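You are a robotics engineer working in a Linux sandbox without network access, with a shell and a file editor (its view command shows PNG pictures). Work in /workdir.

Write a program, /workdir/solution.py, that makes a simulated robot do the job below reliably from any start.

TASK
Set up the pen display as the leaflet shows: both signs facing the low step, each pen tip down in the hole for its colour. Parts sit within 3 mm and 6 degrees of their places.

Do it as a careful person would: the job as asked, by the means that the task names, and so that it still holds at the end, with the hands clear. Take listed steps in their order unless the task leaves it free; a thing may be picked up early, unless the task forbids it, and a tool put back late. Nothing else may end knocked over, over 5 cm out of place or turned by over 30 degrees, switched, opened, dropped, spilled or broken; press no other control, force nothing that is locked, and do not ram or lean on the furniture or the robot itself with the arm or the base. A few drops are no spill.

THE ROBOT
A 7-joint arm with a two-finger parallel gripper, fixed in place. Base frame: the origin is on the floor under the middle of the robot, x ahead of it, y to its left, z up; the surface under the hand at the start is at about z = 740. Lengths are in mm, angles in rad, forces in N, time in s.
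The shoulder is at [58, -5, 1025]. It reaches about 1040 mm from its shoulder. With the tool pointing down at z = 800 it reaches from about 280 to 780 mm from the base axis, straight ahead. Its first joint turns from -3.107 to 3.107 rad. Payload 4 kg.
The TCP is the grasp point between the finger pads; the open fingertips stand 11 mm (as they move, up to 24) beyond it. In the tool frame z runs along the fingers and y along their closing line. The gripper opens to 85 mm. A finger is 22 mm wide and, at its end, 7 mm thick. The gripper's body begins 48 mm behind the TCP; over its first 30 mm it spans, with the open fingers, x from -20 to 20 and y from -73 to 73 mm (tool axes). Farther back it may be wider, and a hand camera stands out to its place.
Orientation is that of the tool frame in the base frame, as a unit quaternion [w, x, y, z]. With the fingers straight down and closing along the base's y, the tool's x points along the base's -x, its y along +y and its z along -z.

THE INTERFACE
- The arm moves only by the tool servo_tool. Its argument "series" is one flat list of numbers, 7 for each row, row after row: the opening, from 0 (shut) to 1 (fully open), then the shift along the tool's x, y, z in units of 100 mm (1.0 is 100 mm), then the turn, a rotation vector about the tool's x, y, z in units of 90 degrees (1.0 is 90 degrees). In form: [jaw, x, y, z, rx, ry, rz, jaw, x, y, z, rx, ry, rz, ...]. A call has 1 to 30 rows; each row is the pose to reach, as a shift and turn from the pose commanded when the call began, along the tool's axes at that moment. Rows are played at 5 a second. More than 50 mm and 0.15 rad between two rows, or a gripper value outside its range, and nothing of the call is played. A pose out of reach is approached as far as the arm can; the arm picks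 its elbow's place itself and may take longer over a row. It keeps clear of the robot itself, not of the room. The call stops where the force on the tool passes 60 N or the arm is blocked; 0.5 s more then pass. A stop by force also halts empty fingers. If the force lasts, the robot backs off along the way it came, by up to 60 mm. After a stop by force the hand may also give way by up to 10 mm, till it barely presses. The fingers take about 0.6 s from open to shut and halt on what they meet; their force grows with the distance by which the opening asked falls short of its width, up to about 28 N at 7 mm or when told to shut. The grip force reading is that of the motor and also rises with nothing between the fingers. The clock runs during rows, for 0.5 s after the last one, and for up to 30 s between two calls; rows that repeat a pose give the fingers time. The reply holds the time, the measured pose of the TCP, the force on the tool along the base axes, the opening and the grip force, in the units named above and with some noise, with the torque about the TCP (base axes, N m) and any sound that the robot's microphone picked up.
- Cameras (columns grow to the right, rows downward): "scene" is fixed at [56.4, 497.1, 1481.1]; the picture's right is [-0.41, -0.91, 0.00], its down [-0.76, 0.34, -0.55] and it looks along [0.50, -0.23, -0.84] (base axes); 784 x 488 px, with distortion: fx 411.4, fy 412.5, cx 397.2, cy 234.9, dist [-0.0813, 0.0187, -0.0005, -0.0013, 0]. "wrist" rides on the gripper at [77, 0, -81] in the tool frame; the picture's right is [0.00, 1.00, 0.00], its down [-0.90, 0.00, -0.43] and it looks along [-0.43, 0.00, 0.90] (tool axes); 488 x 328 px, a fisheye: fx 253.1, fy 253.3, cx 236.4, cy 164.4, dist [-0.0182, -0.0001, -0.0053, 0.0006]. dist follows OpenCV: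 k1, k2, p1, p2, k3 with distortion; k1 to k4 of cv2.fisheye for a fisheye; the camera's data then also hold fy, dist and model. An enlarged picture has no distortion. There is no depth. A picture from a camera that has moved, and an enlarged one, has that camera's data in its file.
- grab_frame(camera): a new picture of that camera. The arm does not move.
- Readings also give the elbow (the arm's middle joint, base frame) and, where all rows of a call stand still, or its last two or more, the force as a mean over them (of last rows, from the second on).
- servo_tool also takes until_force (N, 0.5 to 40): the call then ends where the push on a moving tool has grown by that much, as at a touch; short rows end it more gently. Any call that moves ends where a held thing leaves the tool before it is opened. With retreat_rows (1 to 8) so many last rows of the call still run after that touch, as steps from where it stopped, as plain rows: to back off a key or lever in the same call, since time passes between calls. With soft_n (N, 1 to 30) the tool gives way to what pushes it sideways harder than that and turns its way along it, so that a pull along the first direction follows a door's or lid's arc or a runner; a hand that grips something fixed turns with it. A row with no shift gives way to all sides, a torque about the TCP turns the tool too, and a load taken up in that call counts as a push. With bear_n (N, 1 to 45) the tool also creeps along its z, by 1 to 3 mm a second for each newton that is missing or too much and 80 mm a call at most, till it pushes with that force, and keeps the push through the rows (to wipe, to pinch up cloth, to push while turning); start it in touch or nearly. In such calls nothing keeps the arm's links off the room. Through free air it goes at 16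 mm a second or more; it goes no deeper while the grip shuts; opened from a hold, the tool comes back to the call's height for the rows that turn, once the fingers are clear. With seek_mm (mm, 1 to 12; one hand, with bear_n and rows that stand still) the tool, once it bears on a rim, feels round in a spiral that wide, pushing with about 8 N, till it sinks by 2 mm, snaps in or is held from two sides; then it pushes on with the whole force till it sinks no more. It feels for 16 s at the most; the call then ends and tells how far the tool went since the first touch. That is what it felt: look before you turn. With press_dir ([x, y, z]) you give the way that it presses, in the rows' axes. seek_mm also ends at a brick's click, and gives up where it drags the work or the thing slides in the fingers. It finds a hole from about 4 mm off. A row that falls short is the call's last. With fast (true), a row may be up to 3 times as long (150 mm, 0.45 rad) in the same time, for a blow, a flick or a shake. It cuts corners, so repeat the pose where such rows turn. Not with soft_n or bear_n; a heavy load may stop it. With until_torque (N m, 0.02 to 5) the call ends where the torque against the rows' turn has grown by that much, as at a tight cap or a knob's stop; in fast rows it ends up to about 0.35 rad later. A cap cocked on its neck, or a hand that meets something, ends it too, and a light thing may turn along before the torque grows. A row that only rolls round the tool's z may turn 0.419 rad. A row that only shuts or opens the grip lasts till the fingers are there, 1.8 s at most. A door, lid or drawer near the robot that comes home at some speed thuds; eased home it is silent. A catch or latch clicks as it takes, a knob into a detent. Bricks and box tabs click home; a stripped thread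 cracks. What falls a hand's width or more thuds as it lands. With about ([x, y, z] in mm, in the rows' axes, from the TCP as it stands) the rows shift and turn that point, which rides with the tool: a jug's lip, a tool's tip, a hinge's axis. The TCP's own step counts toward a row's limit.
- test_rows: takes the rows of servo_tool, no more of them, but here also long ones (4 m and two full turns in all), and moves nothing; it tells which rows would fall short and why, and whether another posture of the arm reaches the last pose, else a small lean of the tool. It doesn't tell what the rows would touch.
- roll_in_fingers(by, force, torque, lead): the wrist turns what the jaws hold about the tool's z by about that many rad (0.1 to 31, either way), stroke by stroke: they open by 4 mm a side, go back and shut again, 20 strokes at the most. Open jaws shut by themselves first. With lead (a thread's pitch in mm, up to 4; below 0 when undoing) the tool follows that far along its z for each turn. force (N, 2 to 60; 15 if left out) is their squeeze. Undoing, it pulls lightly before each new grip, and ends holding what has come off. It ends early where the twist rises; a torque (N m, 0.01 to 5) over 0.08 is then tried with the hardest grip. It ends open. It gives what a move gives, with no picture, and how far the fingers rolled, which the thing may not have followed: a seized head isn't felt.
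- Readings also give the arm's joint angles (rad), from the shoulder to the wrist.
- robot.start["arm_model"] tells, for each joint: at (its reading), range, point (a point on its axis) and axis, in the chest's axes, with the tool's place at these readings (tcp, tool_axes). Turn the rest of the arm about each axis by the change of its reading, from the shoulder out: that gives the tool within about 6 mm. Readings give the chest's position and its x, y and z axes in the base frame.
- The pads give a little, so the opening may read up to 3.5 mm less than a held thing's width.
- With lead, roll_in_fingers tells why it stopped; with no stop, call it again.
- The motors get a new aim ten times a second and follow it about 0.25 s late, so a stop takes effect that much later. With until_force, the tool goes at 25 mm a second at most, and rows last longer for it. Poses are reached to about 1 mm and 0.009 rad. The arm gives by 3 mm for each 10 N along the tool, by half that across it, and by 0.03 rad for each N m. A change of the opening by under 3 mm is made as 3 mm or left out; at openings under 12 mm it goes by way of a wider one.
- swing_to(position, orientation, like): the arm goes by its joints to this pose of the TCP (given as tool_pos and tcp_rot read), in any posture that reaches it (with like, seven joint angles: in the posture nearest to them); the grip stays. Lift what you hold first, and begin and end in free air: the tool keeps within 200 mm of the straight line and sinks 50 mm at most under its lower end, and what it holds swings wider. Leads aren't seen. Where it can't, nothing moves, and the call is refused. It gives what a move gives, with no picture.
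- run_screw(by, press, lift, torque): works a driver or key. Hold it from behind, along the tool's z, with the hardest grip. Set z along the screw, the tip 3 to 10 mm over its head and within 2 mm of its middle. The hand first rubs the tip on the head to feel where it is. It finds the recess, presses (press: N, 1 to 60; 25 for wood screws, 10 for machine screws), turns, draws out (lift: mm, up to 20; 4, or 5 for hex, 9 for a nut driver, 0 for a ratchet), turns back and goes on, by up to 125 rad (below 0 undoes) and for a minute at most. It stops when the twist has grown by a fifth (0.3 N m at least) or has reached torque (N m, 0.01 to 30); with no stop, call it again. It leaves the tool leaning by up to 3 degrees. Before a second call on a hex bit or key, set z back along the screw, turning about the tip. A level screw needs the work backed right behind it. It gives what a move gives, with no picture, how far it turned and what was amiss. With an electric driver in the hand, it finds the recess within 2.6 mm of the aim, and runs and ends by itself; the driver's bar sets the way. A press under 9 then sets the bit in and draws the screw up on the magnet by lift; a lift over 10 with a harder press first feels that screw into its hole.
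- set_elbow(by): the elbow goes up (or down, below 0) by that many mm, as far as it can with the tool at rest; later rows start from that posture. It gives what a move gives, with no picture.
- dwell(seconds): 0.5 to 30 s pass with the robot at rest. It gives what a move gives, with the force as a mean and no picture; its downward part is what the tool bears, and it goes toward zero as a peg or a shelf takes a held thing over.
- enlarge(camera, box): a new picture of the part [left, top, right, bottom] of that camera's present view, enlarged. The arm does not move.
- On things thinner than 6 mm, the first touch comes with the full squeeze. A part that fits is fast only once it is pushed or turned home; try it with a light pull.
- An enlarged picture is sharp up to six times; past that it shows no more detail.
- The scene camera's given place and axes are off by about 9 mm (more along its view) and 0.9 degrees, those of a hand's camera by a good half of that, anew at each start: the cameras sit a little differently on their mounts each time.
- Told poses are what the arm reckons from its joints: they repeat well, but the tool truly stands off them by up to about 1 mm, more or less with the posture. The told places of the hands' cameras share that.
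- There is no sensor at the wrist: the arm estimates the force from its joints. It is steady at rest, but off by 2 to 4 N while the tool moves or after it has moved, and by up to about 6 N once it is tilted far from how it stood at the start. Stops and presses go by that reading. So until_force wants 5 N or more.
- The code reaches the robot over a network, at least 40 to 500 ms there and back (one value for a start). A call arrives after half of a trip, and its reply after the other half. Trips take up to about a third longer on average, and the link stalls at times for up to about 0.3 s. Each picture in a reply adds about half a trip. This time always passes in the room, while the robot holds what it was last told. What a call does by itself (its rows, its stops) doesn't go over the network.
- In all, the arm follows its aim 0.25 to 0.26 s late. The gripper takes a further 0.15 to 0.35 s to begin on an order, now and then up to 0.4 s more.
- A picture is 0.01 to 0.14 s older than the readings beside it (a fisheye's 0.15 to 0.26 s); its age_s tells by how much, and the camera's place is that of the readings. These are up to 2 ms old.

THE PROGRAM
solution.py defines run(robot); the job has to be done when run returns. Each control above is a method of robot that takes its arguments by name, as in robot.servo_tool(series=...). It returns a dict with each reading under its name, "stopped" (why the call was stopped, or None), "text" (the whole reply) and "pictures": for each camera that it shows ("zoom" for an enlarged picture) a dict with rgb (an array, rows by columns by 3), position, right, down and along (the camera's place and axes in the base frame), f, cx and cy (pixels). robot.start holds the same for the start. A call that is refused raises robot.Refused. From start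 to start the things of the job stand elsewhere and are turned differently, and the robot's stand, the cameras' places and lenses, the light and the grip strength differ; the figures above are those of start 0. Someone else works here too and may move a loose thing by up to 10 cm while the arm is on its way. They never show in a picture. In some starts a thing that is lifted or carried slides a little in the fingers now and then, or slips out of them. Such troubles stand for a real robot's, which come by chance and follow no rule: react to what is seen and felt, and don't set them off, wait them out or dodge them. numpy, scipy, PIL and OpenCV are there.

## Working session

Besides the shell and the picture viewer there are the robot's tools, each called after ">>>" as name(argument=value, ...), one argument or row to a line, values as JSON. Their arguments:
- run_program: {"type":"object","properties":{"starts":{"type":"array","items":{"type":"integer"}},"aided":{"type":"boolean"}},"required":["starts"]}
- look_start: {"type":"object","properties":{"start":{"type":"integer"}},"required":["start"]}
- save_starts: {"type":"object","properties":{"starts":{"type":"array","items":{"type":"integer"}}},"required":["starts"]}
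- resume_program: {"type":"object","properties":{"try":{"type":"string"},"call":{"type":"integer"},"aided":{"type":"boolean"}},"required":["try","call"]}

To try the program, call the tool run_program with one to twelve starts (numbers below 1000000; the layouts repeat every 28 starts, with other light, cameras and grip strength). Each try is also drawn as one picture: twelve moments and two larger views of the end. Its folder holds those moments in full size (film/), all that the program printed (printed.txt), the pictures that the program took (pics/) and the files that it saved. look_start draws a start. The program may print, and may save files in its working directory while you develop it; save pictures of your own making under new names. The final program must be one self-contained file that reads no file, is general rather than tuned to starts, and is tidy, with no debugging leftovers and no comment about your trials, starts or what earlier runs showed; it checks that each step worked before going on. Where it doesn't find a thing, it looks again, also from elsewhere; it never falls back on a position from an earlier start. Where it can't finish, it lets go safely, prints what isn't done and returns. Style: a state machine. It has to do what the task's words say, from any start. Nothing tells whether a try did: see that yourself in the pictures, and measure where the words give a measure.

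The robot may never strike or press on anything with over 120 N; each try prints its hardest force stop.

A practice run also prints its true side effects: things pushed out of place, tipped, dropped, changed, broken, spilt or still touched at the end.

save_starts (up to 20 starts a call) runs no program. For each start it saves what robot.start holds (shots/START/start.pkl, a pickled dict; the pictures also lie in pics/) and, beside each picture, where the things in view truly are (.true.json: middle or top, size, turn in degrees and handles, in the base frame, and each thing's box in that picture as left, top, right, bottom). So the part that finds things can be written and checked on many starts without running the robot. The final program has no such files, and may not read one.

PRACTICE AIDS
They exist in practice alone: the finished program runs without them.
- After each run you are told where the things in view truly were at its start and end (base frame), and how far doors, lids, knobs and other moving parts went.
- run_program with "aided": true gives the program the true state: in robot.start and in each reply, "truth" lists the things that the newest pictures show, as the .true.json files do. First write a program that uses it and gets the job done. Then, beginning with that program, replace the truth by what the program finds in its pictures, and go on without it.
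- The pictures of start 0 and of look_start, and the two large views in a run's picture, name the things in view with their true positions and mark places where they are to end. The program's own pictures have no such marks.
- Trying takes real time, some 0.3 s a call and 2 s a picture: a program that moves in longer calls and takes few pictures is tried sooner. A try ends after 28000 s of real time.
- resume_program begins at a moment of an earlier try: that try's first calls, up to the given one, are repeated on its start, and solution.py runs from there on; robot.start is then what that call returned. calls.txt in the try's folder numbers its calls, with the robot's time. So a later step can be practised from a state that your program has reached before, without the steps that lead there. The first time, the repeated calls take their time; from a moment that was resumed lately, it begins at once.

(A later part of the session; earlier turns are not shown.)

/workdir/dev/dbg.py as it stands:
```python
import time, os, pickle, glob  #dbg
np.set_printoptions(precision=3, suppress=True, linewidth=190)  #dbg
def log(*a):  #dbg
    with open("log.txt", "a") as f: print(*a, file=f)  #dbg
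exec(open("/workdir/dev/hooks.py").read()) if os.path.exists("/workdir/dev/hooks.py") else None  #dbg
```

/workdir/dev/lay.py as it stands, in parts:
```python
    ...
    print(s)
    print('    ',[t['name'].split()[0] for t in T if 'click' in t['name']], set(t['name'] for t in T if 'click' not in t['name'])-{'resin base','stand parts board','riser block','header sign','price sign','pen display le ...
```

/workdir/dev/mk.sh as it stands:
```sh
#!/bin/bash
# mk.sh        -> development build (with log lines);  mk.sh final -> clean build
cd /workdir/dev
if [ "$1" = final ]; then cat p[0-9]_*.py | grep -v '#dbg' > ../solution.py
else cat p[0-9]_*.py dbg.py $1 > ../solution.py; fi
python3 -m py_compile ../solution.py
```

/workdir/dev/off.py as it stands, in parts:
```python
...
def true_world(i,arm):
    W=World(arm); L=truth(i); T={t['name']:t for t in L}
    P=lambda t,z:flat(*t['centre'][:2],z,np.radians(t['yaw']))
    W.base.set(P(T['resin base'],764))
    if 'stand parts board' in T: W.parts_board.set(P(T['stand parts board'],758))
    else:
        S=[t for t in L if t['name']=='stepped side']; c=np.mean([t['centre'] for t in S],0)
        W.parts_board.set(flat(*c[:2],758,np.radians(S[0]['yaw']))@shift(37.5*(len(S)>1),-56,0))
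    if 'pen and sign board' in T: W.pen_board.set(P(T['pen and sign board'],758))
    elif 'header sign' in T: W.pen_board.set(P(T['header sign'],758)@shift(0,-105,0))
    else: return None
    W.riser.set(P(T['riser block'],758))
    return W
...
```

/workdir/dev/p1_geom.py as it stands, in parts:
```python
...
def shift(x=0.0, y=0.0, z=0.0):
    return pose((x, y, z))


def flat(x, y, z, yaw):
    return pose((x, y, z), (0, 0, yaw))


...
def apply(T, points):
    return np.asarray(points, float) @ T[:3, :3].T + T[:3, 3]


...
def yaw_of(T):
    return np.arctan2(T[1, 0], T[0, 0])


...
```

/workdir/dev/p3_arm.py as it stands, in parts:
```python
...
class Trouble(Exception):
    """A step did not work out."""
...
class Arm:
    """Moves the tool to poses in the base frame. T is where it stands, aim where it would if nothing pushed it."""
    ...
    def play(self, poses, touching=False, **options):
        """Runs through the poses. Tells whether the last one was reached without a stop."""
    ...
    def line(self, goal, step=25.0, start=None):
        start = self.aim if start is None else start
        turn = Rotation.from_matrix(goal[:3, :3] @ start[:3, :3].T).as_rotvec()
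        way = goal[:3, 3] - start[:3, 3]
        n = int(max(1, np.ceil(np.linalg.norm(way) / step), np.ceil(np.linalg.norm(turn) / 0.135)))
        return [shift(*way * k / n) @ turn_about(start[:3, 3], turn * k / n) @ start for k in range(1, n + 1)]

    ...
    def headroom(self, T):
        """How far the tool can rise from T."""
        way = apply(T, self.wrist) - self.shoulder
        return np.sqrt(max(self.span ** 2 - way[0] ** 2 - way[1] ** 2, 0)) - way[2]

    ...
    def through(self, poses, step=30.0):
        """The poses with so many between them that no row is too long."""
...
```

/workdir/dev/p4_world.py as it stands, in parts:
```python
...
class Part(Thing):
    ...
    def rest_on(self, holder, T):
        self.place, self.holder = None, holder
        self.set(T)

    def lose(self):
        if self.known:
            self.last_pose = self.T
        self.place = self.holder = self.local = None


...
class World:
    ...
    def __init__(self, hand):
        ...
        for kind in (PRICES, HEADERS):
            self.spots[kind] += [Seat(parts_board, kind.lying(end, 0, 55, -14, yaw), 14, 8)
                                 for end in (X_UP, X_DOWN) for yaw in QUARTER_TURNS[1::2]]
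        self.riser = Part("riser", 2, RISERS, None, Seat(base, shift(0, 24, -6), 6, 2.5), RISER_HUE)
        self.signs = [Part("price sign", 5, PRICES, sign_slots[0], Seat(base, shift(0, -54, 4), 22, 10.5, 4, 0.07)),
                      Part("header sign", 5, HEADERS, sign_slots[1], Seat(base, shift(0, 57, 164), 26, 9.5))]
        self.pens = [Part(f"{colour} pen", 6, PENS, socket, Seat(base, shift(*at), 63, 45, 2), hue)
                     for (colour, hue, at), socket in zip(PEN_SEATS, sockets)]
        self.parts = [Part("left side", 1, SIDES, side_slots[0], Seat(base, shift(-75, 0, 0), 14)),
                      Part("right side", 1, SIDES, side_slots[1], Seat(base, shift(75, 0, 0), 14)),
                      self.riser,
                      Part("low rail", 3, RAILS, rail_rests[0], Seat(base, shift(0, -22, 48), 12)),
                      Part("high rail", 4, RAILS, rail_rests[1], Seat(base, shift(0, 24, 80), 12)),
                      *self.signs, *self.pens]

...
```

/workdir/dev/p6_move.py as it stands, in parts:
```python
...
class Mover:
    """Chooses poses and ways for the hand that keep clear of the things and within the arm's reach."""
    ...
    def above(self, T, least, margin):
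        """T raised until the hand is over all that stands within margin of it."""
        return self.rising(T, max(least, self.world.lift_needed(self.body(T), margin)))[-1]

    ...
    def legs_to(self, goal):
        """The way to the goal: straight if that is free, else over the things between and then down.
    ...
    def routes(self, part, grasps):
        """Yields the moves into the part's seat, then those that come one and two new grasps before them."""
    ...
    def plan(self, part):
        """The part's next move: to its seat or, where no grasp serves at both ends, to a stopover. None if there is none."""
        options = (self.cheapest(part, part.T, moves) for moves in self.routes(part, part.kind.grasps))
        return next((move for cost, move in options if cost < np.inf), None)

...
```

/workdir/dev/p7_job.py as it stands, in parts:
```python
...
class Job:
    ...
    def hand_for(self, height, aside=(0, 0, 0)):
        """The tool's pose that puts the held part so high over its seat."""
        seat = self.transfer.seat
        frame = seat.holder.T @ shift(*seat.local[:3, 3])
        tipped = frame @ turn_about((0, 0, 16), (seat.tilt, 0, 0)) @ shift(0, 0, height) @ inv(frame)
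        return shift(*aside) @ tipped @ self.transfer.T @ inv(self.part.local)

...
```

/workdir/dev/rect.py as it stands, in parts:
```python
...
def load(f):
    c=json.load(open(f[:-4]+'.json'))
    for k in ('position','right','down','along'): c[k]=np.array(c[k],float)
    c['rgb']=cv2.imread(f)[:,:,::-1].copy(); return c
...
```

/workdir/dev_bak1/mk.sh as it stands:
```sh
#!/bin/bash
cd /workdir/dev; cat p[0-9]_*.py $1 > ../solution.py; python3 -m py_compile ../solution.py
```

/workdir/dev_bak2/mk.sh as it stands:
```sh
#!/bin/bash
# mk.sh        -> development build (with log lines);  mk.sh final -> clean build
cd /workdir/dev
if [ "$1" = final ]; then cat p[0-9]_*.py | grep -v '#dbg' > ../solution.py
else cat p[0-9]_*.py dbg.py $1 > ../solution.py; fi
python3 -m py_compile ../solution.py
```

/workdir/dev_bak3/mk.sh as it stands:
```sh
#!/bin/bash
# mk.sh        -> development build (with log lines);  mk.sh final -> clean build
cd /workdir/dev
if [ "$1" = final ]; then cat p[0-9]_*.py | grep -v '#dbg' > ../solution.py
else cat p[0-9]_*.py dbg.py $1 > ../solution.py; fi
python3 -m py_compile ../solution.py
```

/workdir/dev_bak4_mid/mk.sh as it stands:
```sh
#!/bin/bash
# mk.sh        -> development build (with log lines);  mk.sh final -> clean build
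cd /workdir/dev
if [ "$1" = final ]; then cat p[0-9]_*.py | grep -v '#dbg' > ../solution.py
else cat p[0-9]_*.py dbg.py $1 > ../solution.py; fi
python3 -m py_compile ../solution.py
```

```bash
cd /workdir/dev; cat > hooks.py <<'EOF'
MODE = open("/workdir/dev/mode.txt").read().split() or [""]
START = int(os.getcwd().split("start")[-1])
RNG = np.random.default_rng(START)
FAULTS = {}
if MODE[0] == "faults":
    FAULTS = eval(open("/workdir/dev/faults.txt").read()).get(START, {})
def true_name(p):
    return {"left side": "stepped side", "right side": "stepped side", "riser": "riser block", "low rail": "pen rail", "high rail": "pen rail"}.get(p.name, p.name.replace(" pen", " click pen"))
def truths(job):
    seen = {}
    for cam in ("scene", "wrist"):
        for t in job.robot.grab_frame(camera=cam).get("truth", []): seen[t["name"], tuple(t["centre"])] = t
    return list(seen.values())
def resume(job):
    return None
def let_slip(job, h, along=0.0):
    arm = job.arm; w = arm.width
    if along:
        goal = job.mover.above(job.hand_for(job.transfer.seat.sink + 8), 15, 25)
        rows = arm.through(job.mover.legs_to(goal)[0]); k = max(1, int(len(rows) * along))
        arm.play(rows[:k]); more = rows[k:k + 3] or [arm.aim]
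    else:
        rows = arm.line(shift(0, 0, h) @ arm.aim, 30)
        more = arm.line(shift(0, 0, min(h + 60, arm.headroom(arm.aim))) @ arm.aim, 20, rows[-1])
        arm.play(rows)
    arm.jaw = (w + 4) / 85
    arm.play([arm.aim] * 2); job.part.lose()
    arm.play(more + more[-1:] * 2)
def hook(job, state):
    log(f"[{job.arm.reply['t']:.0f}]", state.__name__, job.part.name if job.part else "")
    if state.__name__ == "carry" and job.part.name in FAULTS:
        f = FAULTS.pop(job.part.name)
        def slip():
            let_slip(job, *f)
            raise Trouble("injected slip")
        return slip
    if state.__name__ == "choose" and "until" in FAULTS and not [k for k in FAULTS if k != "until"] and all(p.done for p in job.world.parts if p.step <= FAULTS["until"]):
        return job.park
def verdict(job):
    try:
        seen = truths(job)
        if not seen: return
        b = [t for t in seen if t["name"] == "resin base"][0]
        B = flat(*b["centre"][:2], 764, yaw_of(job.world.base.T)); out = []
        for p in job.world.parts:
            if "until" in FAULTS and p.step > FAULTS["until"]: continue
            want = apply(B @ p.seat.local, p.shape.middle)
            c = [t for t in seen if t["name"] == true_name(p)]
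            if not c: out.append(p.name[:5] + "?"); continue
            t = min(c, key=lambda t: np.linalg.norm(t["centre"] - want)); d = np.linalg.norm(t["centre"] - want)
            if d > 2.8 or t["tilt"] > 4: out.append(f"{p.name} {d:.1f}mm {t['tilt']}deg")
        print("VERDICT", out or "ok", "t", round(job.arm.reply["t"]))
    except Exception as e:
        print("verdict failed", repr(e))
EOF
./mk.sh
```

```text
(no output)
```

>>> run_program(
  starts=[17,19,20,22,23,25],
  aided=true,
)

```text
start 17: the program ran to its end; ended at 711 s after 328 calls; force stops 0; side effects: none; picture: runs/022_start17/film.png
truly, at the start (base frame, mm): resin base middle [406.0, 406.0, 752.0], turned 142.0 degrees; stepped side middle [157.0, 691.0, 846.0], turned -70.0 degrees; stepped side middle [182.0, 620.0, 846.0], turned -70.0 degrees; riser block middle [194.0, 546.0, 777.0], turned -163.0 degrees; pen rail middle [27.0, 565.0, 770.0], turned -70.0 degrees; pen rail middle [81.0, 584.0, 770.0], turned -70.0 degrees; header sign middle [636.0, 240.0, 775.0], turned -45.0 degrees; price sign middle [590.0, 194.0, 766.0], turned -45.0 degrees; green click pen middle [533.0, 54.0, 830.0], turned -45.0 degrees; blue click pen middle [533.0, 138.0, 830.0], turned -45.0 degrees; purple click pen middle [449.0, 136.0, 830.0], turned -45.0 degrees; red click pen middle [576.0, 94.0, 830.0], turned -45.0 degrees; gold click pen middle [490.0, 181.0, 830.0], turned -45.0 degrees; pink click pen middle [490.0, 96.0, 830.0], turned -45.0 degrees; pen and sign board middle [562.0, 166.0, 769.0], turned -45.0 degrees
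truly, at the end (base frame, mm): resin base middle [406.0, 406.0, 752.0], turned 142.0 degrees; stepped side middle [346.0, 452.0, 852.0], turned 142.0 degrees; stepped side middle [464.0, 360.0, 852.0], turned 142.0 degrees; riser block middle [391.0, 387.0, 777.0], turned 142.0 degrees; pen rail middle [420.0, 424.0, 816.0], turned 142.0 degrees; pen rail middle [391.0, 387.0, 848.0], turned 142.0 degrees; header sign middle [371.0, 361.0, 953.0], turned 142.0 degrees; price sign middle [439.0, 449.0, 784.0], turned 142.0 degrees; green click pen middle [422.0, 362.0, 862.0], turned -38.0 degrees; blue click pen middle [392.0, 388.0, 862.0], turned -38.0 degrees; purple click pen middle [359.0, 411.0, 862.0], turned -38.0 degrees; red click pen middle [454.0, 400.0, 830.0], turned -38.0 degrees; gold click pen middle [421.0, 425.0, 830.0], turned -38.0 degrees; pink click pen middle [389.0, 450.0, 830.0], turned -38.0 degrees; pen display leaflet middle [548.0, 632.0, 873.0], turned -39.0 degrees
carry high rail: the fingers are empty
The pen display is set up.
VERDICT ['red pen 3.3mm 2deg'] t 710

start 19: the program ran to its end; ended at 742 s after 315 calls; force stops 0; side effects: none; picture: runs/022_start19/film.png
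truly, at the start (base frame, mm): resin base middle [370.0, 368.0, 752.0], turned -53.0 degrees; stepped side middle [147.0, 635.0, 846.0], turned -43.0 degrees; stepped side middle [202.0, 583.0, 846.0], turned -43.0 degrees; riser block middle [255.0, 538.0, 777.0], turned 47.0 degrees; pen rail middle [89.0, 464.0, 770.0], turned -43.0 degrees; pen rail middle [128.0, 505.0, 770.0], turned -43.0 degrees; header sign middle [660.0, 238.0, 775.0], turned -51.0 degrees; price sign middle [609.0, 197.0, 766.0], turned -51.0 degrees; green click pen middle [537.0, 64.0, 830.0], turned -51.0 degrees; blue click pen middle [546.0, 148.0, 830.0], turned -51.0 degrees; purple click pen middle [462.0, 155.0, 830.0], turned -51.0 degrees; red click pen middle [584.0, 99.0, 830.0], turned -51.0 degrees; gold click pen middle [508.0, 195.0, 830.0], turned -51.0 degrees; pink click pen middle [499.0, 110.0, 830.0], turned -51.0 degrees; pen and sign board middle [578.0, 172.0, 769.0], turned -51.0 degrees
truly, at the end (base frame, mm): resin base middle [370.0, 368.0, 752.0], turned -53.0 degrees; stepped side middle [416.0, 309.0, 852.0], turned -53.0 degrees; stepped side middle [326.0, 429.0, 852.0], turned -53.0 degrees; riser block middle [389.0, 383.0, 777.0], turned 127.0 degrees; pen rail middle [353.0, 356.0, 816.0], turned -53.0 degrees; pen rail middle [389.0, 384.0, 848.0], turned -53.0 degrees; header sign middle [416.0, 402.0, 953.0], turned -53.0 degrees; price sign middle [327.0, 336.0, 784.0], turned -53.0 degrees; green click pen middle [365.0, 417.0, 862.0], turned 127.0 degrees; blue click pen middle [391.0, 383.0, 862.0], turned 127.0 degrees; purple click pen middle [415.0, 352.0, 862.0], turned 127.0 degrees; red click pen middle [331.0, 387.0, 830.0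], turned 127.0 degrees; gold click pen middle [354.0, 355.0, 830.0], turned 126.0 degrees; pink click pen middle [377.0, 326.0, 830.0], turned 127.0 degrees; pen display leaflet middle [628.0, 535.0, 873.0], turned -48.0 degrees; pen and sign board middle [578.0, 172.0, 769.0], turned -51.0 degrees
The pen display is set up.
VERDICT ['pink pen 3.4mm 2deg'] t 741

start 20: the program ran to its end; ended at 608 s after 303 calls; force stops 0; side effects: none; picture: runs/022_start20/film.png
truly, at the start (base frame, mm): resin base middle [425.0, 399.0, 752.0], turned -139.0 degrees; stepped side middle [210.0, 689.0, 846.0], turned -27.0 degrees; stepped side middle [277.0, 655.0, 846.0], turned -27.0 degrees; riser block middle [341.0, 627.0, 777.0], turned 63.0 degrees; pen rail middle [203.0, 509.0, 770.0], turned -27.0 degrees; pen rail middle [229.0, 560.0, 770.0], turned -27.0 degrees; header sign middle [679.0, 324.0, 775.0], turned -41.0 degrees; price sign middle [636.0, 275.0, 766.0], turned -41.0 degrees; green click pen middle [588.0, 130.0, 830.0], turned -41.0 degrees; blue click pen middle [582.0, 215.0, 830.0], turned -41.0 degrees; purple click pen middle [499.0, 207.0, 830.0], turned -41.0 degrees; red click pen middle [629.0, 173.0, 830.0], turned -41.0 degrees; gold click pen middle [537.0, 255.0, 830.0], turned -41.0 degrees; pink click pen middle [543.0, 170.0, 830.0], turned -41.0 degrees; stand parts board middle [252.0, 605.0, 753.0], turned -27.0 degrees
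truly, at the end (base frame, mm): resin base middle [425.0, 399.0, 752.0], turned -139.0 degrees; stepped side middle [369.0, 349.0, 852.0], turned -139.0 degrees; stepped side middle [482.0, 447.0, 852.0], turned -139.0 degrees; riser block middle [440.0, 380.0, 777.0], turned 41.0 degrees; pen rail middle [411.0, 416.0, 816.0], turned -139.0 degrees; pen rail middle [441.0, 381.0, 848.0], turned -139.0 degrees; header sign middle [462.0, 355.0, 953.0], turned -139.0 degrees; price sign middle [390.0, 439.0, 784.0], turned -139.0 degrees; green click pen middle [471.0, 409.0, 862.0], turned 41.0 degrees; blue click pen middle [442.0, 380.0, 862.0], turned 41.0 degrees; purple click pen middle [411.0, 357.0, 862.0], turned 41.0 degrees; red click pen middle [441.0, 444.0, 830.0], turned 41.0 degrees; gold click pen middle [409.0, 416.0, 830.0], turned 40.0 degrees; pink click pen middle [379.0, 390.0, 830.0], turned 41.0 degrees; pen and sign board middle [610.0, 245.0, 769.0], turned -41.0 degrees; stand parts board middle [252.0, 605.0, 753.0], turned -27.0 degrees
The pen display is set up.
VERDICT ok t 607

start 22: the program ran to its end; ended at 957 s after 402 calls; force stops 0; side effects: none; picture: runs/022_start22/film.png
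truly, at the start (base frame, mm): resin base middle [476.0, 323.0, 752.0], turned -31.0 degrees; stepped side middle [191.0, 563.0, 846.0], turned -41.0 degrees; stepped side middle [248.0, 513.0, 846.0], turned -41.0 degrees; riser block middle [303.0, 470.0, 777.0], turned 49.0 degrees; pen rail middle [140.0, 390.0, 770.0], turned -41.0 degrees; pen rail middle [177.0, 433.0, 770.0], turned -41.0 degrees; header sign middle [704.0, 157.0, 775.0], turned -47.0 degrees; price sign middle [657.0, 113.0, 766.0], turned -47.0 degrees; green click pen middle [595.0, -26.0, 830.0], turned -47.0 degrees; blue click pen middle [597.0, 59.0, 830.0], turned -47.0 degrees; purple click pen middle [514.0, 59.0, 830.0], turned -47.0 degrees; red click pen middle [639.0, 13.0, 830.0], turned -47.0 degrees; gold click pen middle [556.0, 103.0, 830.0], turned -47.0 degrees; pink click pen middle [553.0, 18.0, 830.0], turned -47.0 degrees; pen and sign board middle [628.0, 86.0, 769.0], turned -47.0 degrees
truly, at the end (base frame, mm): resin base middle [476.0, 323.0, 752.0], turned -31.0 degrees; stepped side middle [540.0, 285.0, 852.0], turned -31.0 degrees; stepped side middle [412.0, 363.0, 852.0], turned -31.0 degrees; riser block middle [488.0, 344.0, 777.0], turned -31.0 degrees; pen rail middle [464.0, 304.0, 816.0], turned 149.0 degrees; pen rail middle [488.0, 344.0, 848.0], turned 149.0 degrees; header sign middle [505.0, 372.0, 953.0], turned -31.0 degrees; price sign middle [672.0, 123.0, 760.0], turned -25.0 degrees; green click pen middle [455.0, 363.0, 862.0], turned -121.0 degrees; blue click pen middle [490.0, 345.0, 862.0], turned 149.0 degrees; purple click pen middle [523.0, 324.0, 862.0], turned 148.0 degrees; red click pen middle [432.0, 325.0, 830.0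], turned 149.0 degrees; gold click pen middle [462.0, 304.0, 830.0], turned 149.0 degrees; pink click pen middle [497.0, 283.0, 830.0], turned 149.0 degrees; pen display leaflet middle [612.0, 543.0, 873.0], turned -38.0 degrees; pen and sign board middle [630.0, 87.0, 769.0], turned -47.0 degrees
carry price sign: the fingers are empty
Not done: price sign
VERDICT ['price sign 272.8mm 90deg'] t 956

start 23: the program ran to its end; ended at 778 s after 364 calls; force stops 0; side effects: none; picture: runs/022_start23/film.png
truly, at the start (base frame, mm): resin base middle [432.0, 329.0, 752.0], turned -132.0 degrees; stepped side middle [238.0, 635.0, 846.0], turned -47.0 degrees; stepped side middle [289.0, 580.0, 846.0], turned -47.0 degrees; riser block middle [382.0, 514.0, 777.0], turned 143.0 degrees; pen rail middle [168.0, 469.0, 770.0], turned -47.0 degrees; pen rail middle [210.0, 507.0, 770.0], turned -47.0 degrees; header sign middle [740.0, 261.0, 775.0], turned -49.0 degrees; price sign middle [691.0, 218.0, 766.0], turned -49.0 degrees; green click pen middle [624.0, 81.0, 830.0], turned -49.0 degrees; blue click pen middle [630.0, 166.0, 830.0], turned -49.0 degrees; purple click pen middle [546.0, 169.0, 830.0], turned -49.0 degrees; red click pen middle [671.0, 118.0, 830.0], turned -49.0 degrees; gold click pen middle [590.0, 211.0, 830.0], turned -49.0 degrees; pink click pen middle [585.0, 126.0, 830.0], turned -49.0 degrees; pen and sign board middle [661.0, 192.0, 769.0], turned -49.0 degrees
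truly, at the end (base frame, mm): resin base middle [432.0, 329.0, 752.0], turned -132.0 degrees; stepped side middle [382.0, 274.0, 852.0], turned -132.0 degrees; stepped side middle [483.0, 384.0, 852.0], turned -132.0 degrees; riser block middle [450.0, 313.0, 777.0], turned 48.0 degrees; pen rail middle [415.0, 345.0, 816.0], turned -132.0 degrees; pen rail middle [450.0, 314.0, 848.0], turned -132.0 degrees; header sign middle [473.0, 291.0, 953.0], turned -132.0 degrees; price sign middle [706.0, 218.0, 760.0], turned -53.0 degrees; green click pen middle [476.0, 345.0, 862.0], turned 47.0 degrees; blue click pen middle [450.0, 312.0, 862.0], turned 47.0 degrees; purple click pen middle [423.0, 286.0, 862.0], turned 47.0 degrees; red click pen middle [441.0, 375.0, 830.0], turned 48.0 degrees; gold click pen middle [414.0, 345.0, 830.0], turned 48.0 degrees; pink click pen middle [390.0, 316.0, 830.0], turned 48.0 degrees; pen and sign board middle [661.0, 192.0, 769.0], turned -49.0 degrees; stand parts board middle [248.0, 542.0, 753.0], turned -47.0 degrees
carry price sign: the fingers are empty
search price sign: it is nowhere to be seen
drag price sign: the fingers cannot get at it
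Not done: price sign
VERDICT ['price sign 347.5mm 90deg', 'green pen 2.9mm 2deg'] t 777

start 25: the program ran to its end; ended at 638 s after 302 calls; force stops 0; side effects: none; picture: runs/022_start25/film.png
truly, at the start (base frame, mm): resin base middle [358.0, 274.0, 752.0], turned 48.0 degrees; stepped side middle [203.0, 629.0, 846.0], turned -57.0 degrees; stepped side middle [244.0, 566.0, 846.0], turned -57.0 degrees; riser block middle [286.0, 510.0, 777.0], turned 33.0 degrees; pen rail middle [107.0, 476.0, 770.0], turned -57.0 degrees; pen rail middle [155.0, 508.0, 770.0], turned -57.0 degrees; header sign middle [700.0, 231.0, 775.0], turned -48.0 degrees; price sign middle [651.0, 188.0, 766.0], turned -48.0 degrees; green click pen middle [586.0, 50.0, 830.0], turned -48.0 degrees; blue click pen middle [591.0, 135.0, 830.0], turned -48.0 degrees; purple click pen middle [507.0, 137.0, 830.0], turned -48.0 degrees; red click pen middle [632.0, 88.0, 830.0], turned -48.0 degrees; gold click pen middle [551.0, 180.0, 830.0], turned -48.0 degrees; pink click pen middle [546.0, 95.0, 830.0], turned -48.0 degrees; pen and sign board middle [622.0, 161.0, 769.0], turned -48.0 degrees; pen display leaflet middle [670.0, 538.0, 873.0], turned -45.0 degrees
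truly, at the end (base frame, mm): resin base middle [358.0, 274.0, 752.0], turned 48.0 degrees; stepped side middle [408.0, 331.0, 852.0], turned 48.0 degrees; stepped side middle [306.0, 220.0, 852.0], turned 48.0 degrees; riser block middle [340.0, 291.0, 777.0], turned 48.0 degrees; pen rail middle [374.0, 259.0, 816.0], turned -132.0 degrees; pen rail middle [340.0, 290.0, 848.0], turned -133.0 degrees; header sign middle [316.0, 313.0, 953.0], turned 48.0 degrees; price sign middle [398.0, 239.0, 784.0], turned 48.0 degrees; green click pen middle [311.0, 261.0, 862.0], turned -132.0 degrees; blue click pen middle [339.0, 291.0, 862.0], turned -132.0 degrees; purple click pen middle [368.0, 319.0, 862.0], turned -133.0 degrees; red click pen middle [348.0, 229.0, 830.0], turned -132.0 degrees; gold click pen middle [374.0, 257.0, 830.0], turned -132.0 degrees; pink click pen middle [402.0, 287.0, 830.0], turned -132.0 degrees; pen and sign board middle [622.0, 161.0, 769.0], turned -48.0 degrees
The pen display is set up.
VERDICT ok t 637
```

```bash
cd /workdir/runs; awk '/choose high rail|approach price/{f=1} f' 022_start22/log.txt | cut -c1-260 | head -120
```

```text
[327] choose high rail
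[327] approach price sign
  plan base [  0. -54.   4.   0.   0.   0.] grasp [10.     0.    45.5    3.142  0.     0.   ] 8.8
  way 18.0 level 984
  part [ 0.492  0.044  0.113 -0.01   0.    -0.   ] 1.0 178
[335] take price sign
  grip 3.8 [ 2.3 -0.4  1.3] [ 0.085 -0.825 -0.84  -0.004  0.004 -0.002]
[343] carry price sign
  way 21.7 level 925
TROUBLE the fingers are empty 345.4 0.0 stopped in row 6: the held thing left the tool; the commanded pose is now the measured one
[345] recover price sign
[349] survey price sign
  holder base [-0.103 -0.642 -0.363 -0.001  0.     0.   ] 0.84 797
  holder pen board [ 0.14   0.014  0.434 -0.001  0.    -0.   ] 0.95 649
  holder parts board [ 0.359  0.073 -0.123 -0.    -0.     0.001] 1.0 238
[363] search price sign
  guesses [([654.2, 111.4, 760.6, 1.4, -0.6, -0.7], 0.99, 283), ([654.3, 111.4, 760.6, -0.7, -1.6, 1.8], 0.99, 283), ([630.6, 90.1, 764.0, 0.8, 1.8, 1.6], 0.87, 246), ([630.6, 90.1, 764.0, -1.6, 0.7, -0.6], 0.87, 246)]
  loose [0.937]
  print -0.97 0.0072970428
  print -0.97 0.00759263
  examine [654.377 111.003 759.468   1.462  -0.646  -0.658] 0.94 445 True
[388] choose price sign
[388] approach header sign
  plan base [  0.  57. 164.   0.   0.   0.] grasp [10.     0.    50.     3.142  0.     0.   ] 3.7
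  way 30.0 level 979
  part [ 0.44   0.235  0.089 -0.005  0.    -0.   ] 1.0 120
[397] take header sign
  grip 3.8 [ 0.5  0.7 -0.3] [ 0.308  0.191 -0.718 -0.001  0.001 -0.002]
[405] carry header sign
  way 18.0 level 1058
  part [ 0.141  0.239 -0.     0.     0.     0.001] 0.89 59
  holder base [ 0.45   0.16   0.13  -0.001  0.001 -0.   ] 0.84 736
[418] insert header sign
  holder base [-0.03  -0.04   0.103 -0.001  0.     0.001] 0.85 677
  down  [-0.22   0.366 -0.021  0.     0.001 -0.003] [-0.739  0.254  1.   ]
  part [ 0.492 -0.074 -0.    -0.     0.    -0.001] 0.89 59
  seen  [ 0.272  0.29  -0.021  0.     0.001 -0.004]
[424] release header sign
[428] check header sign
  holder base [-0.785 -0.25   0.049  0.     0.001 -0.   ] 0.82 943
  part [ 0.063  0.29  -0.04   0.     0.    -0.004] 0.98 266
  settle [ 0.063  0.29  -0.04   0.     0.    -0.004]
[432] choose header sign
[432] drag price sign
  drag [641.55   99.401 786.204   3.141  -0.079  -0.   ] [23.97  -1.203  0.   ]
[455] locate price sign
  way 30.0 level 979
  loose [0.549]
  print -0.97 0.0076868883
  print -0.96 0.0074974867
  examine [672.167 103.555 760.045   1.478  -0.622  -0.621] 0.55 276 True
[467] search price sign
  guesses [([660.2, 115.4, 759.9, -0.7, -1.7, 1.8], 0.98, 261), ([660.3, 115.4, 759.9, 1.4, -0.6, -0.6], 0.98, 259), ([661.1, 114.9, 760.8, -0.7, -1.7, 1.8], 0.98, 245), ([661.0, 114.7, 759.8, 1.4, -0.6, -0.7], 0.97, 232)]
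  loose [0.927]
  print 0.97 0.007323943
  print 0.97 0.0071113943
  examine [660.6   115.162 758.272   1.469  -0.613  -0.629] 0.93 370 True
[486] choose price sign
[486] drag price sign
  drag [648.244 103.061 785.076   3.142  -0.017  -0.   ] [8.574 8.396 0.   ]
  way 30.0 level 978
[506] locate price sign
  way 30.0 level 979
  loose [0.929]
  print -0.97 0.007396222
  print -0.96 0.0075597405
  examine [665.015 122.197 759.518   1.498  -0.54   -0.547] 0.93 434 True
[518] choose price sign
[518] drag price sign
  drag [653.935 108.916 786.127   3.138   0.142   0.   ] [7.687 9.215 0.   ]
[537] locate price sign
  way 30.0 level 979
  loose [0.824]
  print -0.97 0.0074464553
  print -0.96 0.007829897
  examine [671.111 131.535 760.31    1.531  -0.442  -0.441] 0.82 476 True
[549] choose price sign
[549] drag price sign
  drag [661.878 116.909 786.753   3.122   0.349   0.   ] [ 6.405 10.147  0.   ]
[566] locate price sign
  way 30.0 level 979
  loose [0.821]
  print -0.96 0.007993397
  print -0.97 0.008020618
  examine [675.681 140.754 760.453   1.554  -0.346  -0.344] 0.82 472 True
[579] choose price sign
[579] drag price sign
  drag [668.333 125.097 786.842   3.095   0.542   0.   ] [ 5.098 10.863  0.   ]
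[597] locate price sign
  way 30.0 level 979
  loose [0.814]
  print -0.95 0.0062419935
  print -0.97 0.008730287
  examine [675.728 140.75  760.168   1.549  -0.343  -0.346] 0.81 468 True
[609] choose price sign
[609] drag price sign
  drag [668.381 125.091 786.612   3.095   0.542   0.   ] [ 5.097 10.864  0.   ]
[628] locate price sign
  loose [0.821]
  print -0.95 0.0060169143
  print -0.97 0.009074513
  examine [676.832 141.029 759.94    1.547  -0.342  -0.346] 0.82 448 True
[636] choose price sign
[636] drag price sign
  drag [669.488 125.37  786.415   3.094   0.542   0.   ] [10.864 -5.095  0.   ]
[655] locate price sign
  way 30.0 level 979
  loose [0.815]
  print -0.96 0.008211371
  print -0.96 0.006927128
  examine [678.95  137.845 760.013   1.549  -0.343  -0.348] 0.81 435 True
[667] choose price sign
[667] approach green pen
  plan base [-40.     24.     25.5    -0.     -0.     -1.571] grasp [  0.      0.    134.      3.142   0.      0.   ] 0.6
  way 30.0 level 979
  holder pen board [ 0.666  2.607 -0.537 -0.001 -0.    -0.002] 0.97 456
  part [-0.648 -0.234  0.783 -0.026 -0.033  0.   ] 1.03 109
[674] take green pen
  grip 11.2 [ 1.3 -1.3  1.1] [-0.269  0.36  -0.344  0.003  0.003 -0.001]
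[683] carry green pen
```

```bash
cd /workdir/runs; awk '/approach price/{f=1} f' 022_start23/log.txt | cut -c1-260 | head -90; grep -h -A0 "steps" 022_*/log.txt
```

```text
[281] approach price sign
  plan base [  0. -54.   4.   0.   0.   0.] grasp [-10.      0.     45.5     0.      3.142   0.   ] 8.6
  way 22.3 level 942
  part [-0.586  0.005  0.065  0.003 -0.    -0.001] 0.98 175
[288] take price sign
  grip 4.1 [-1.7  1.   0.3] [-0.445 -0.144 -0.586  0.001  0.004 -0.003]
[295] carry price sign
  way 18.0 level 1053
TROUBLE the fingers are empty 298.4 0.0 stopped in row 12: the held thing left the tool; the commanded pose is now the measured one
[298] recover price sign
[302] survey price sign
  holder base [ 0.645  0.463 -0.313 -0.001  0.001  0.   ] 0.91 1060
  holder pen board [-0.385  0.72   0.201  0.001 -0.    -0.   ] 0.92 632
  holder parts board [-0.302 -0.422  0.385  0.     0.    -0.001] 1.0 238
[314] search price sign
  guesses [([693.4, 208.4, 764.8, -1.4, 0.7, -0.7], 0.99, 210), ([693.4, 208.4, 764.9, 0.9, 1.7, 1.7], 0.99, 210), ([719.1, 227.4, 764.3, -0.8, -1.6, 1.7], 0.86, 182), ([719.1, 227.4, 764.2, 1.4, -0.7, -0.7], 0.85, 181)]
  loose [0.93]
  print 0.97 0.09435608
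  print 0.97 0.09623256
  examine [693.355 209.178 758.085  -1.467   0.754  -0.708] 0.93 344 False
  guesses [([404.1, 1.6, 764.8, -1.6, 0.7, -0.6], 0.79, 239), ([427.5, 25.4, 763.0, 1.4, -0.6, -0.6], 0.79, 231), ([413.3, -7.4, 764.7, -1.5, 0.7, -0.6], 0.77, 231), ([428.6, 24.7, 763.2, -0.7, -1.7, 1.8], 0.75, 223)]
  loose [0.51]
  print 1.0 0.025615765
  print 0.9 0.02538234
  examine [409.457   1.999 757.248   0.952   1.701   1.945] 0.51 306 False
  loose [0.558]
  print 0.95 0.020733416
  print 0.97 0.023644222
  examine [422.671 -13.976 766.008   0.687   1.723   1.764] 0.56 320 True
  guesses [([692.8, 207.7, 763.0, 0.8, 1.7, 1.7], 0.96, 300), ([692.8, 207.7, 762.9, -1.4, 0.7, -0.7], 0.96, 300), ([718.8, 226.8, 762.6, 1.5, -0.7, -0.7], 0.89, 266), ([718.1, 226.9, 763.6, -0.8, -1.7, 1.7], 0.89, 266)]
  guesses [([439.6, 32.6, 741.5, 0.8, 1.8, 1.7], 0.7, 210), ([389.3, 88.9, 764.3, -1.5, 0.7, -0.6], 0.7, 209), ([688.9, 219.1, 751.2, -0.1, -0.0, -0.9], 0.58, 38)]
  loose [0.601]
  print -0.94 0.02656943
  print -0.99 0.015749946
  examine [438.639  33.217 737.361   0.803   1.921   1.624] 0.6 343 False
  loose [0.549]
  print 0.99 0.024690678
  print 0.93 0.03322658
  examine [380.407  88.157 774.597  -1.611   0.626  -0.642] 0.55 319 True
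  loose [0.52]
  print 0.14 0.021481393
  print -0.01 0.02067996
  examine [682.831 217.688 753.327   0.103   0.196   2.201] 0.52 195 True
  guesses [([693.1, 210.1, 766.9, -1.4, 0.7, -0.7], 0.99, 209), ([693.5, 209.4, 764.7, 0.9, 1.7, 1.7], 0.98, 208), ([693.5, 209.5, 764.8, -1.4, 0.7, -0.7], 0.98, 208), ([674.4, 231.1, 760.1, -0.1, -0.0, -0.9], 0.8, 202)]
TROUBLE it is nowhere to be seen 428.9 15.9 None
[429] recover price sign
[441] survey price sign
  holder base [ 0.446 -0.404  0.133 -0.001  0.    -0.   ] 0.88 940
  holder pen board [ 0.266  0.12   0.135  0.001 -0.     0.   ] 0.88 590
  holder parts board [-0.168  0.168  0.005  0.    -0.    -0.   ] 0.98 248
[453] search price sign
  guesses [([693.3, 209.8, 764.8, 0.9, 1.7, 1.7], 1.0, 211), ([693.3, 209.8, 764.7, -1.4, 0.7, -0.7], 1.0, 211), ([692.7, 210.5, 767.5, -1.4, 0.8, -0.7], 1.0, 211), ([719.0, 228.8, 764.4, -0.8, -1.6, 1.7], 0.84, 178)]
  loose [0.953]
  print -0.97 0.09422759
  print -0.97 0.0970639
  examine [693.58  208.941 759.401  -1.45    0.732  -0.725] 0.95 369 True
[474] choose price sign
[474] approach header sign
  plan base [  0.  57. 164.   0.   0.   0.] grasp [-10.      0.     50.      0.      2.942   0.   ] 4.5
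  way 30.0 level 980
  part [-0.982 -0.699 -0.018  0.013 -0.    -0.   ] 0.98 124
[487] take header sign
  grip 4.1 [-1.   0.  -0.6] [-0.01  -0.068 -0.548  0.     0.002  0.004]
[494] carry header sign
  way 18.0 level 1054
  part [-0.127 -0.324 -0.     0.    -0.    -0.   ] 0.84 58
  holder base [-0.874  0.756 -0.265 -0.001 -0.     0.002] 0.85 771
[505] insert header sign
  holder base [ 0.376 -0.21  -0.115 -0.001  0.     0.001] 0.82 715
  down  [-0.171 -0.318  0.641 -0.004  0.001  0.001] [ 2.151 -1.011  1.6  ]
  part [ 0.499 -0.12  -0.     0.    -0.     0.001] 0.87 60
  seen  [ 0.328 -0.438  0.641 -0.004  0.001  0.002]
[510] release header sign
[515] check header sign
  holder base [-0.693 -0.454  0.695 -0.     0.001 -0.002] 0.85 927
  part [ 0.942  0.163 -0.135  0.005 -0.     0.001] 0.99 266
  settle [ 0.942  0.163 -0.135  0.005 -0.     0.001]
[518] choose header sign
[518] drag price sign
TROUBLE the fingers cannot get at it 518.4 18.1 None
[518] recover price sign
[526] survey price sign
  holder base [ 1.04  -0.068 -0.163 -0.001  0.001 -0.002] 0.89 1015
  holder pen board [ 0.692 -0.213 -0.352  0.001  0.    -0.002] 0.96 514
  holder parts board [ 0.029 -0.158  0.145  0.    -0.    -0.   ] 1.0 241
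[538] choose price sign
[538] approach green pen
  plan base [-40.     24.     25.5     0.      0.      3.142] grasp [  0.      0.    134.      2.221   2.221   0.   ] 0.3
  way 30.0 level 1071
  holder pen board [-0.631  0.084 -0.823  0.    -0.001 -0.   ] 0.87 375
  steps [-0.484 -1.707  1.183 -0.015  0.002 -0.002] 0.85 110
--
  steps [ 0.048 -0.188 -0.293  0.002 -0.     0.   ] 0.82 106
--
  steps [-0.485 -0.384  0.932  0.003  0.002 -0.003] 0.88 115
--
  steps [ 0.27  -0.867 -0.213 -0.01  -0.001  0.002] 0.82 108
--
  steps [ 0.005 -0.248  1.471  0.007  0.004 -0.005] 0.88 118
--
  steps [-0.304  0.221  0.46   0.002  0.001 -0.002] 0.82 108
--
  steps [-0.176 -2.192  1.446  0.005  0.003 -0.005] 0.88 115
--
  steps [-0.034  0.159 -0.231 -0.003  0.001 -0.002] 0.85 112
--
  steps [-0.457 -0.848 -0.468 -0.007  0.001 -0.001] 0.84 122
--
  steps [-0.043  0.364  0.547 -0.001  0.    -0.001] 0.74 114
--
  steps [-0.559 -1.126  0.051 -0.008  0.001  0.   ] 0.72 152
--
  steps [ 0.537 -0.435 -0.352 -0.005  0.     0.   ] 0.77 115
--
  steps [-0.188  1.011  0.155  0.008  0.     0.   ] 0.87 114
--
  steps [0.116 0.2   0.124 0.001 0.    0.   ] 0.82 107
--
  steps [ 0.108  1.157 -5.546  0.019  0.001 -0.   ] 0.87 117
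--
  steps [-0.166 -0.191 -0.407 -0.002  0.     0.   ] 0.78 105
--
  steps [-0.378 -0.793 -0.512 -0.008  0.001 -0.002] 0.84 129
--
  steps [ 0.281 -0.307  0.373 -0.004  0.001 -0.001] 0.82 128
--
  steps [-0.098 -0.862 -0.271 -0.005  0.002 -0.003] 0.84 129
--
  steps [ 0.316 -0.477  0.218 -0.006 -0.001  0.   ] 0.79 123
--
  steps [-0.189 -0.361  1.184 -0.    -0.003  0.003] 0.93 144
--
  steps [ 0.102 -0.072 -0.418  0.002  0.001 -0.001] 0.85 132
--
  steps [ -0.045   0.934 -11.288   0.028  -0.002   0.002] 0.88 130
--
  steps [-0.159  0.335 -0.32  -0.002  0.001 -0.001] 0.91 136
```

View /workdir/runs/022_start22/film.png

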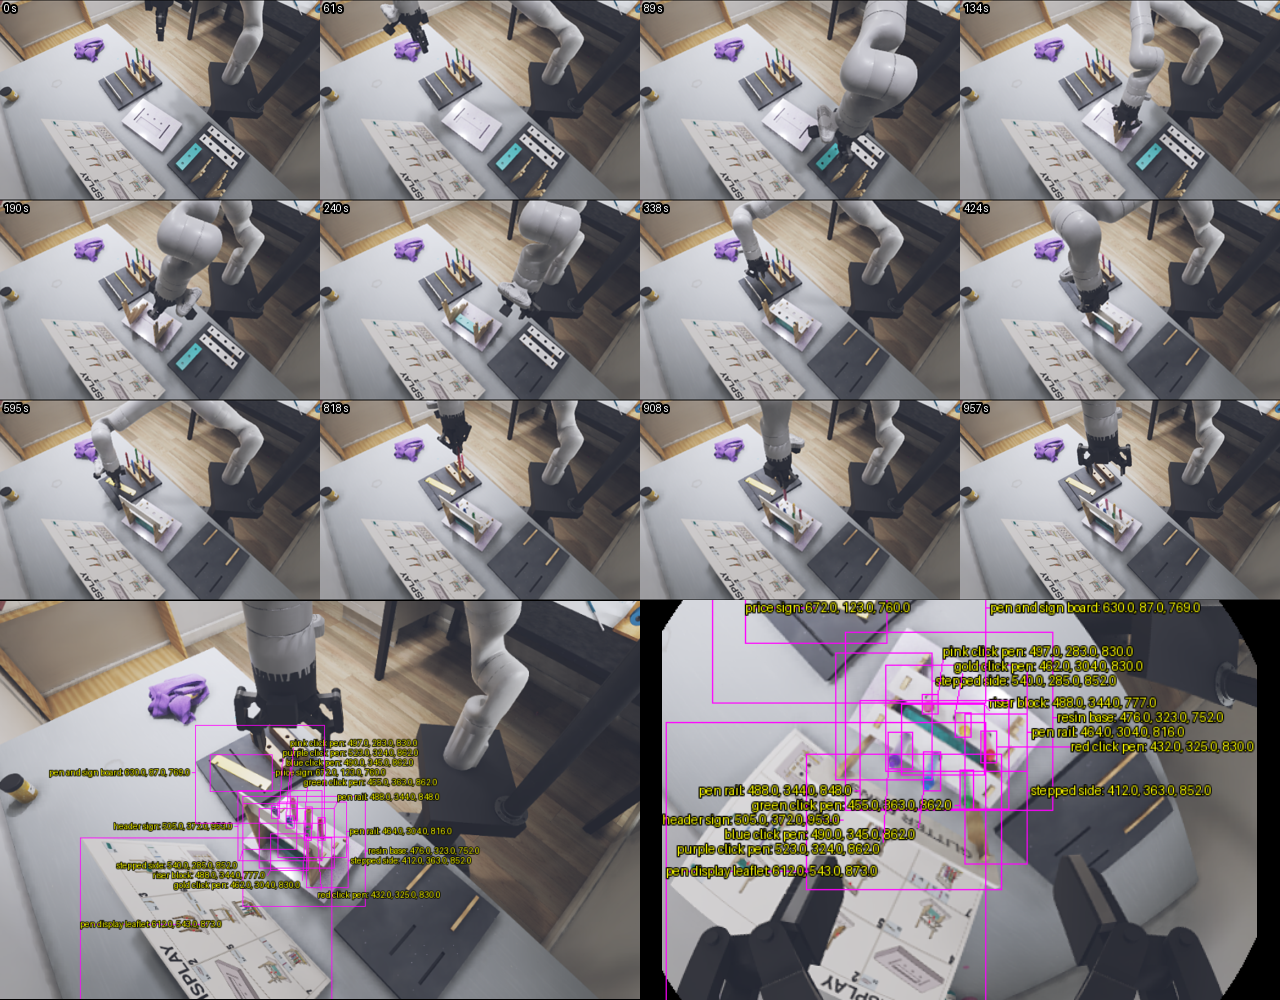

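```bash
cd /workdir/runs; ls 022_start22/pics | wc -l; grep -n "grab_frame\|enlarge" 022_start22/calls.txt | sed -n 55,110p | cut -c1-100
```

```text
222
178:178 418.0 s enlarge
181:181 424.0 s enlarge
185:185 432.3 s enlarge
186:186 433.1 s enlarge
194:194 460.9 s enlarge
197:197 467.1 s enlarge
199:199 470.0 s grab_frame
201:201 480.0 s enlarge
204:204 486.2 s enlarge
213:213 512.4 s enlarge
216:216 518.5 s enlarge
224:224 543.3 s enlarge
227:227 549.4 s enlarge
235:235 573.0 s enlarge
238:238 579.0 s enlarge
246:246 603.3 s enlarge
249:249 609.4 s enlarge
256:256 630.7 s enlarge
259:259 636.9 s enlarge
267:267 661.0 s enlarge
270:270 667.1 s enlarge
273:273 674.3 s enlarge
274:274 675.0 s enlarge
282:282 691.6 s enlarge
284:284 695.5 s enlarge
289:289 706.4 s enlarge
293:293 717.5 s enlarge
294:294 718.3 s enlarge
302:302 736.6 s enlarge
304:304 740.1 s enlarge
309:309 750.9 s enlarge
313:313 761.7 s enlarge
314:314 762.2 s enlarge
322:322 779.8 s enlarge
324:324 783.1 s enlarge
329:329 793.9 s enlarge
333:333 804.6 s enlarge
334:334 805.2 s enlarge
342:342 823.3 s enlarge
344:344 827.2 s enlarge
349:349 837.9 s enlarge
353:353 848.3 s enlarge
354:354 848.9 s enlarge
362:362 866.3 s enlarge
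364:364 870.2 s enlarge
369:369 880.9 s enlarge
373:373 891.2 s enlarge
374:374 891.8 s enlarge
382:382 909.4 s enlarge
384:384 913.5 s enlarge
389:389 924.2 s enlarge
394:394 939.3 s enlarge
398:398 950.9 s enlarge
401:401 955.9 s grab_frame
402:402 956.3 s grab_frame
```

```bash
cd /workdir/dev; cat > rec_test.py <<'EOF'
from off import *
import off
off.log=lambda *a: None
class R: pass
def setup(i,upto):
    r=R(); r.start=pickle.load(open(f'/workdir/shots/{i}/start.pkl','rb'))
    A=Arm(r); W=true_world(i,A); M=Mover(A,W)
    for p in W.parts:
        if p.name==upto: return A,W,M,p
        p.sit(p.seat,p.seat.local)
def route(A,W,M,p):
    out=[]
    for k in range(4):
        t=M.plan(p)
        if t is None: return out+['NONE']
        out.append(f"{t.seat.holder.name[:5]}{'/slot' if t.seat.sink and t.seat is not p.seat else ''} c{t.cost:.0f}")
        if t.seat is p.seat: return out
        p.rest_on(None,t.T)
    return out
if __name__=='__main__':
  for i in map(int,sys.argv[1:]):
    A,W,M,p=setup(i,'price sign')
    t0=time.time()
    for k,moves in enumerate(M.routes(p,p.kind.grasps)):
        print(i,k,len(moves),[(m.seat.holder.name[:5],m.seat.sink,round(m.cost),m.grasp.width) for m in moves][:30],round(time.time()-t0,1))
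EOF
python3 rec_test.py 22 23
```

```text
22 0 6 [('base', 22, 9, 4), ('base', 22, 9, 4), ('base', 22, 10, 4), ('base', 22, 10, 4), ('base', 22, 11, 4), ('base', 22, 11, 4)] 0.6
22 1 0 [] 0.6
22 2 0 [] 0.7
23 0 6 [('base', 22, 9, 4), ('base', 22, 10, 4), ('base', 22, 10, 4), ('base', 22, 11, 4), ('base', 22, 11, 4), ('base', 22, 12, 4)] 0.6
23 1 0 [] 0.6
23 2 0 [] 0.7
```

```bash
cd /workdir/dev; sed -i "s/    A,W,M,p=setup(i,'price sign')/    A,W,M,p=setup(i,'price sign'); p.rest_on(None,W.pen_board.T@p.kind.lying(Y_UP,0,55,0))/" rec_test.py; python3 rec_test.py 22 23
```

```text
22 0 6 [('base', 22, 9, 4), ('base', 22, 9, 4), ('base', 22, 10, 4), ('base', 22, 10, 4), ('base', 22, 11, 4), ('base', 22, 11, 4)] 0.9
22 1 39 [('pen b', 8, 10, 4), ('pen b', 8, 11, 4), ('pen b', 8, 11, 4), ('pen b', 8, 11, 4), ('pen b', 8, 12, 4), ('pen b', 8, 12, 4), ('pen b', 8, 12, 4), ('pen b', 8, 12, 4), ('pen b', 8, 12, 4), ('pen b', 8, 12, 4), ('pen b', 8, 13, 4), ('pen b', 8, 13, 4), ('pen b', 8, 13, 4), ('pen b', 8, 13, 4), ('pen b', 8, 13, 4), ('pen b', 8, 13, 4), ('pen b', 8, 13, 4), ('pen b', 8, 13, 4), ('pen b', 8, 13, 4), ('pen b', 8, 14, 4), ('pen b', 8, 14, 4), ('pen b', 8, 14, 4), ('pen b', 8, 14, 4), ('pen b', 8, 14, 4), ('pen b', 8, 14, 4), ('pen b', 8, 14, 4), ('pen b', 8, 14, 4), ('pen b', 8, 14, 4), ('pen b', 8, 14, 4), ('pen b', 8, 15, 4)] 1.5
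22 2 56 [('pen b', 8, 12, 4), ('pen b', 8, 12, 4), ('pen b', 8, 13, 4), ('pen b', 8, 13, 4), ('pen b', 8, 13, 4), ('pen b', 8, 13, 4), ('pen b', 8, 13, 4), ('pen b', 8, 14, 4), ('pen b', 8, 14, 4), ('pen b', 8, 14, 4), ('pen b', 8, 14, 4), ('pen b', 8, 14, 4), ('pen b', 8, 14, 4), ('pen b', 8, 14, 4), ('pen b', 8, 15, 4), ('pen b', 8, 15, 4), ('pen b', 8, 15, 4), ('pen b', 8, 15, 4), ('pen b', 8, 15, 4), ('pen b', 8, 15, 4), ('pen b', 8, 16, 4), ('pen b', 8, 16, 4), ('pen b', 8, 16, 4), ('pen b', 8, 16, 4), ('pen b', 8, 16, 4), ('pen b', 8, 16, 4), ('pen b', 8, 17, 4), ('pen b', 8, 17, 4), ('pen b', 8, 17, 4), ('pen b', 8, 15, 4)] 2.3
23 0 6 [('base', 22, 9, 4), ('base', 22, 10, 4), ('base', 22, 10, 4), ('base', 22, 11, 4), ('base', 22, 11, 4), ('base', 22, 12, 4)] 0.6
23 1 32 [('pen b', 8, 10, 4), ('pen b', 8, 11, 4), ('pen b', 8, 11, 4), ('pen b', 8, 11, 4), ('pen b', 8, 12, 4), ('pen b', 8, 12, 4), ('pen b', 8, 12, 4), ('pen b', 8, 12, 4), ('pen b', 8, 12, 4), ('pen b', 8, 13, 4), ('pen b', 8, 13, 4), ('pen b', 8, 13, 4), ('pen b', 8, 13, 4), ('pen b', 8, 13, 4), ('pen b', 8, 13, 4), ('pen b', 8, 13, 4), ('pen b', 8, 13, 4), ('pen b', 8, 13, 4), ('pen b', 8, 14, 4), ('pen b', 8, 14, 4), ('pen b', 8, 14, 4), ('pen b', 8, 14, 4), ('pen b', 8, 14, 4), ('pen b', 8, 14, 4), ('pen b', 8, 14, 4), ('pen b', 8, 15, 4), ('pen b', 8, 15, 4), ('pen b', 8, 15, 4), ('pen b', 8, 16, 4), ('pen b', 8, 16, 4)] 1.0
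23 2 38 [('pen b', 8, 12, 4), ('pen b', 8, 12, 4), ('pen b', 8, 13, 4), ('pen b', 8, 13, 4), ('pen b', 8, 13, 4), ('pen b', 8, 13, 4), ('pen b', 8, 13, 4), ('pen b', 8, 14, 4), ('pen b', 8, 14, 4), ('pen b', 8, 14, 4), ('pen b', 8, 14, 4), ('pen b', 8, 14, 4), ('pen b', 8, 14, 4), ('pen b', 8, 15, 4), ('pen b', 8, 15, 4), ('pen b', 8, 15, 4), ('pen b', 8, 15, 4), ('pen b', 8, 15, 4), ('pen b', 8, 16, 4), ('pen b', 8, 16, 4), ('pen b', 8, 16, 4), ('pen b', 8, 16, 4), ('pen b', 8, 16, 4), ('pen b', 8, 17, 4), ('pen b', 8, 17, 4), ('pen b', 8, 15, 4), ('pen b', 8, 17, 4), ('pen b', 8, 15, 4), ('pen b', 8, 18, 4), ('pen b', 8, 18, 4)] 1.6
```

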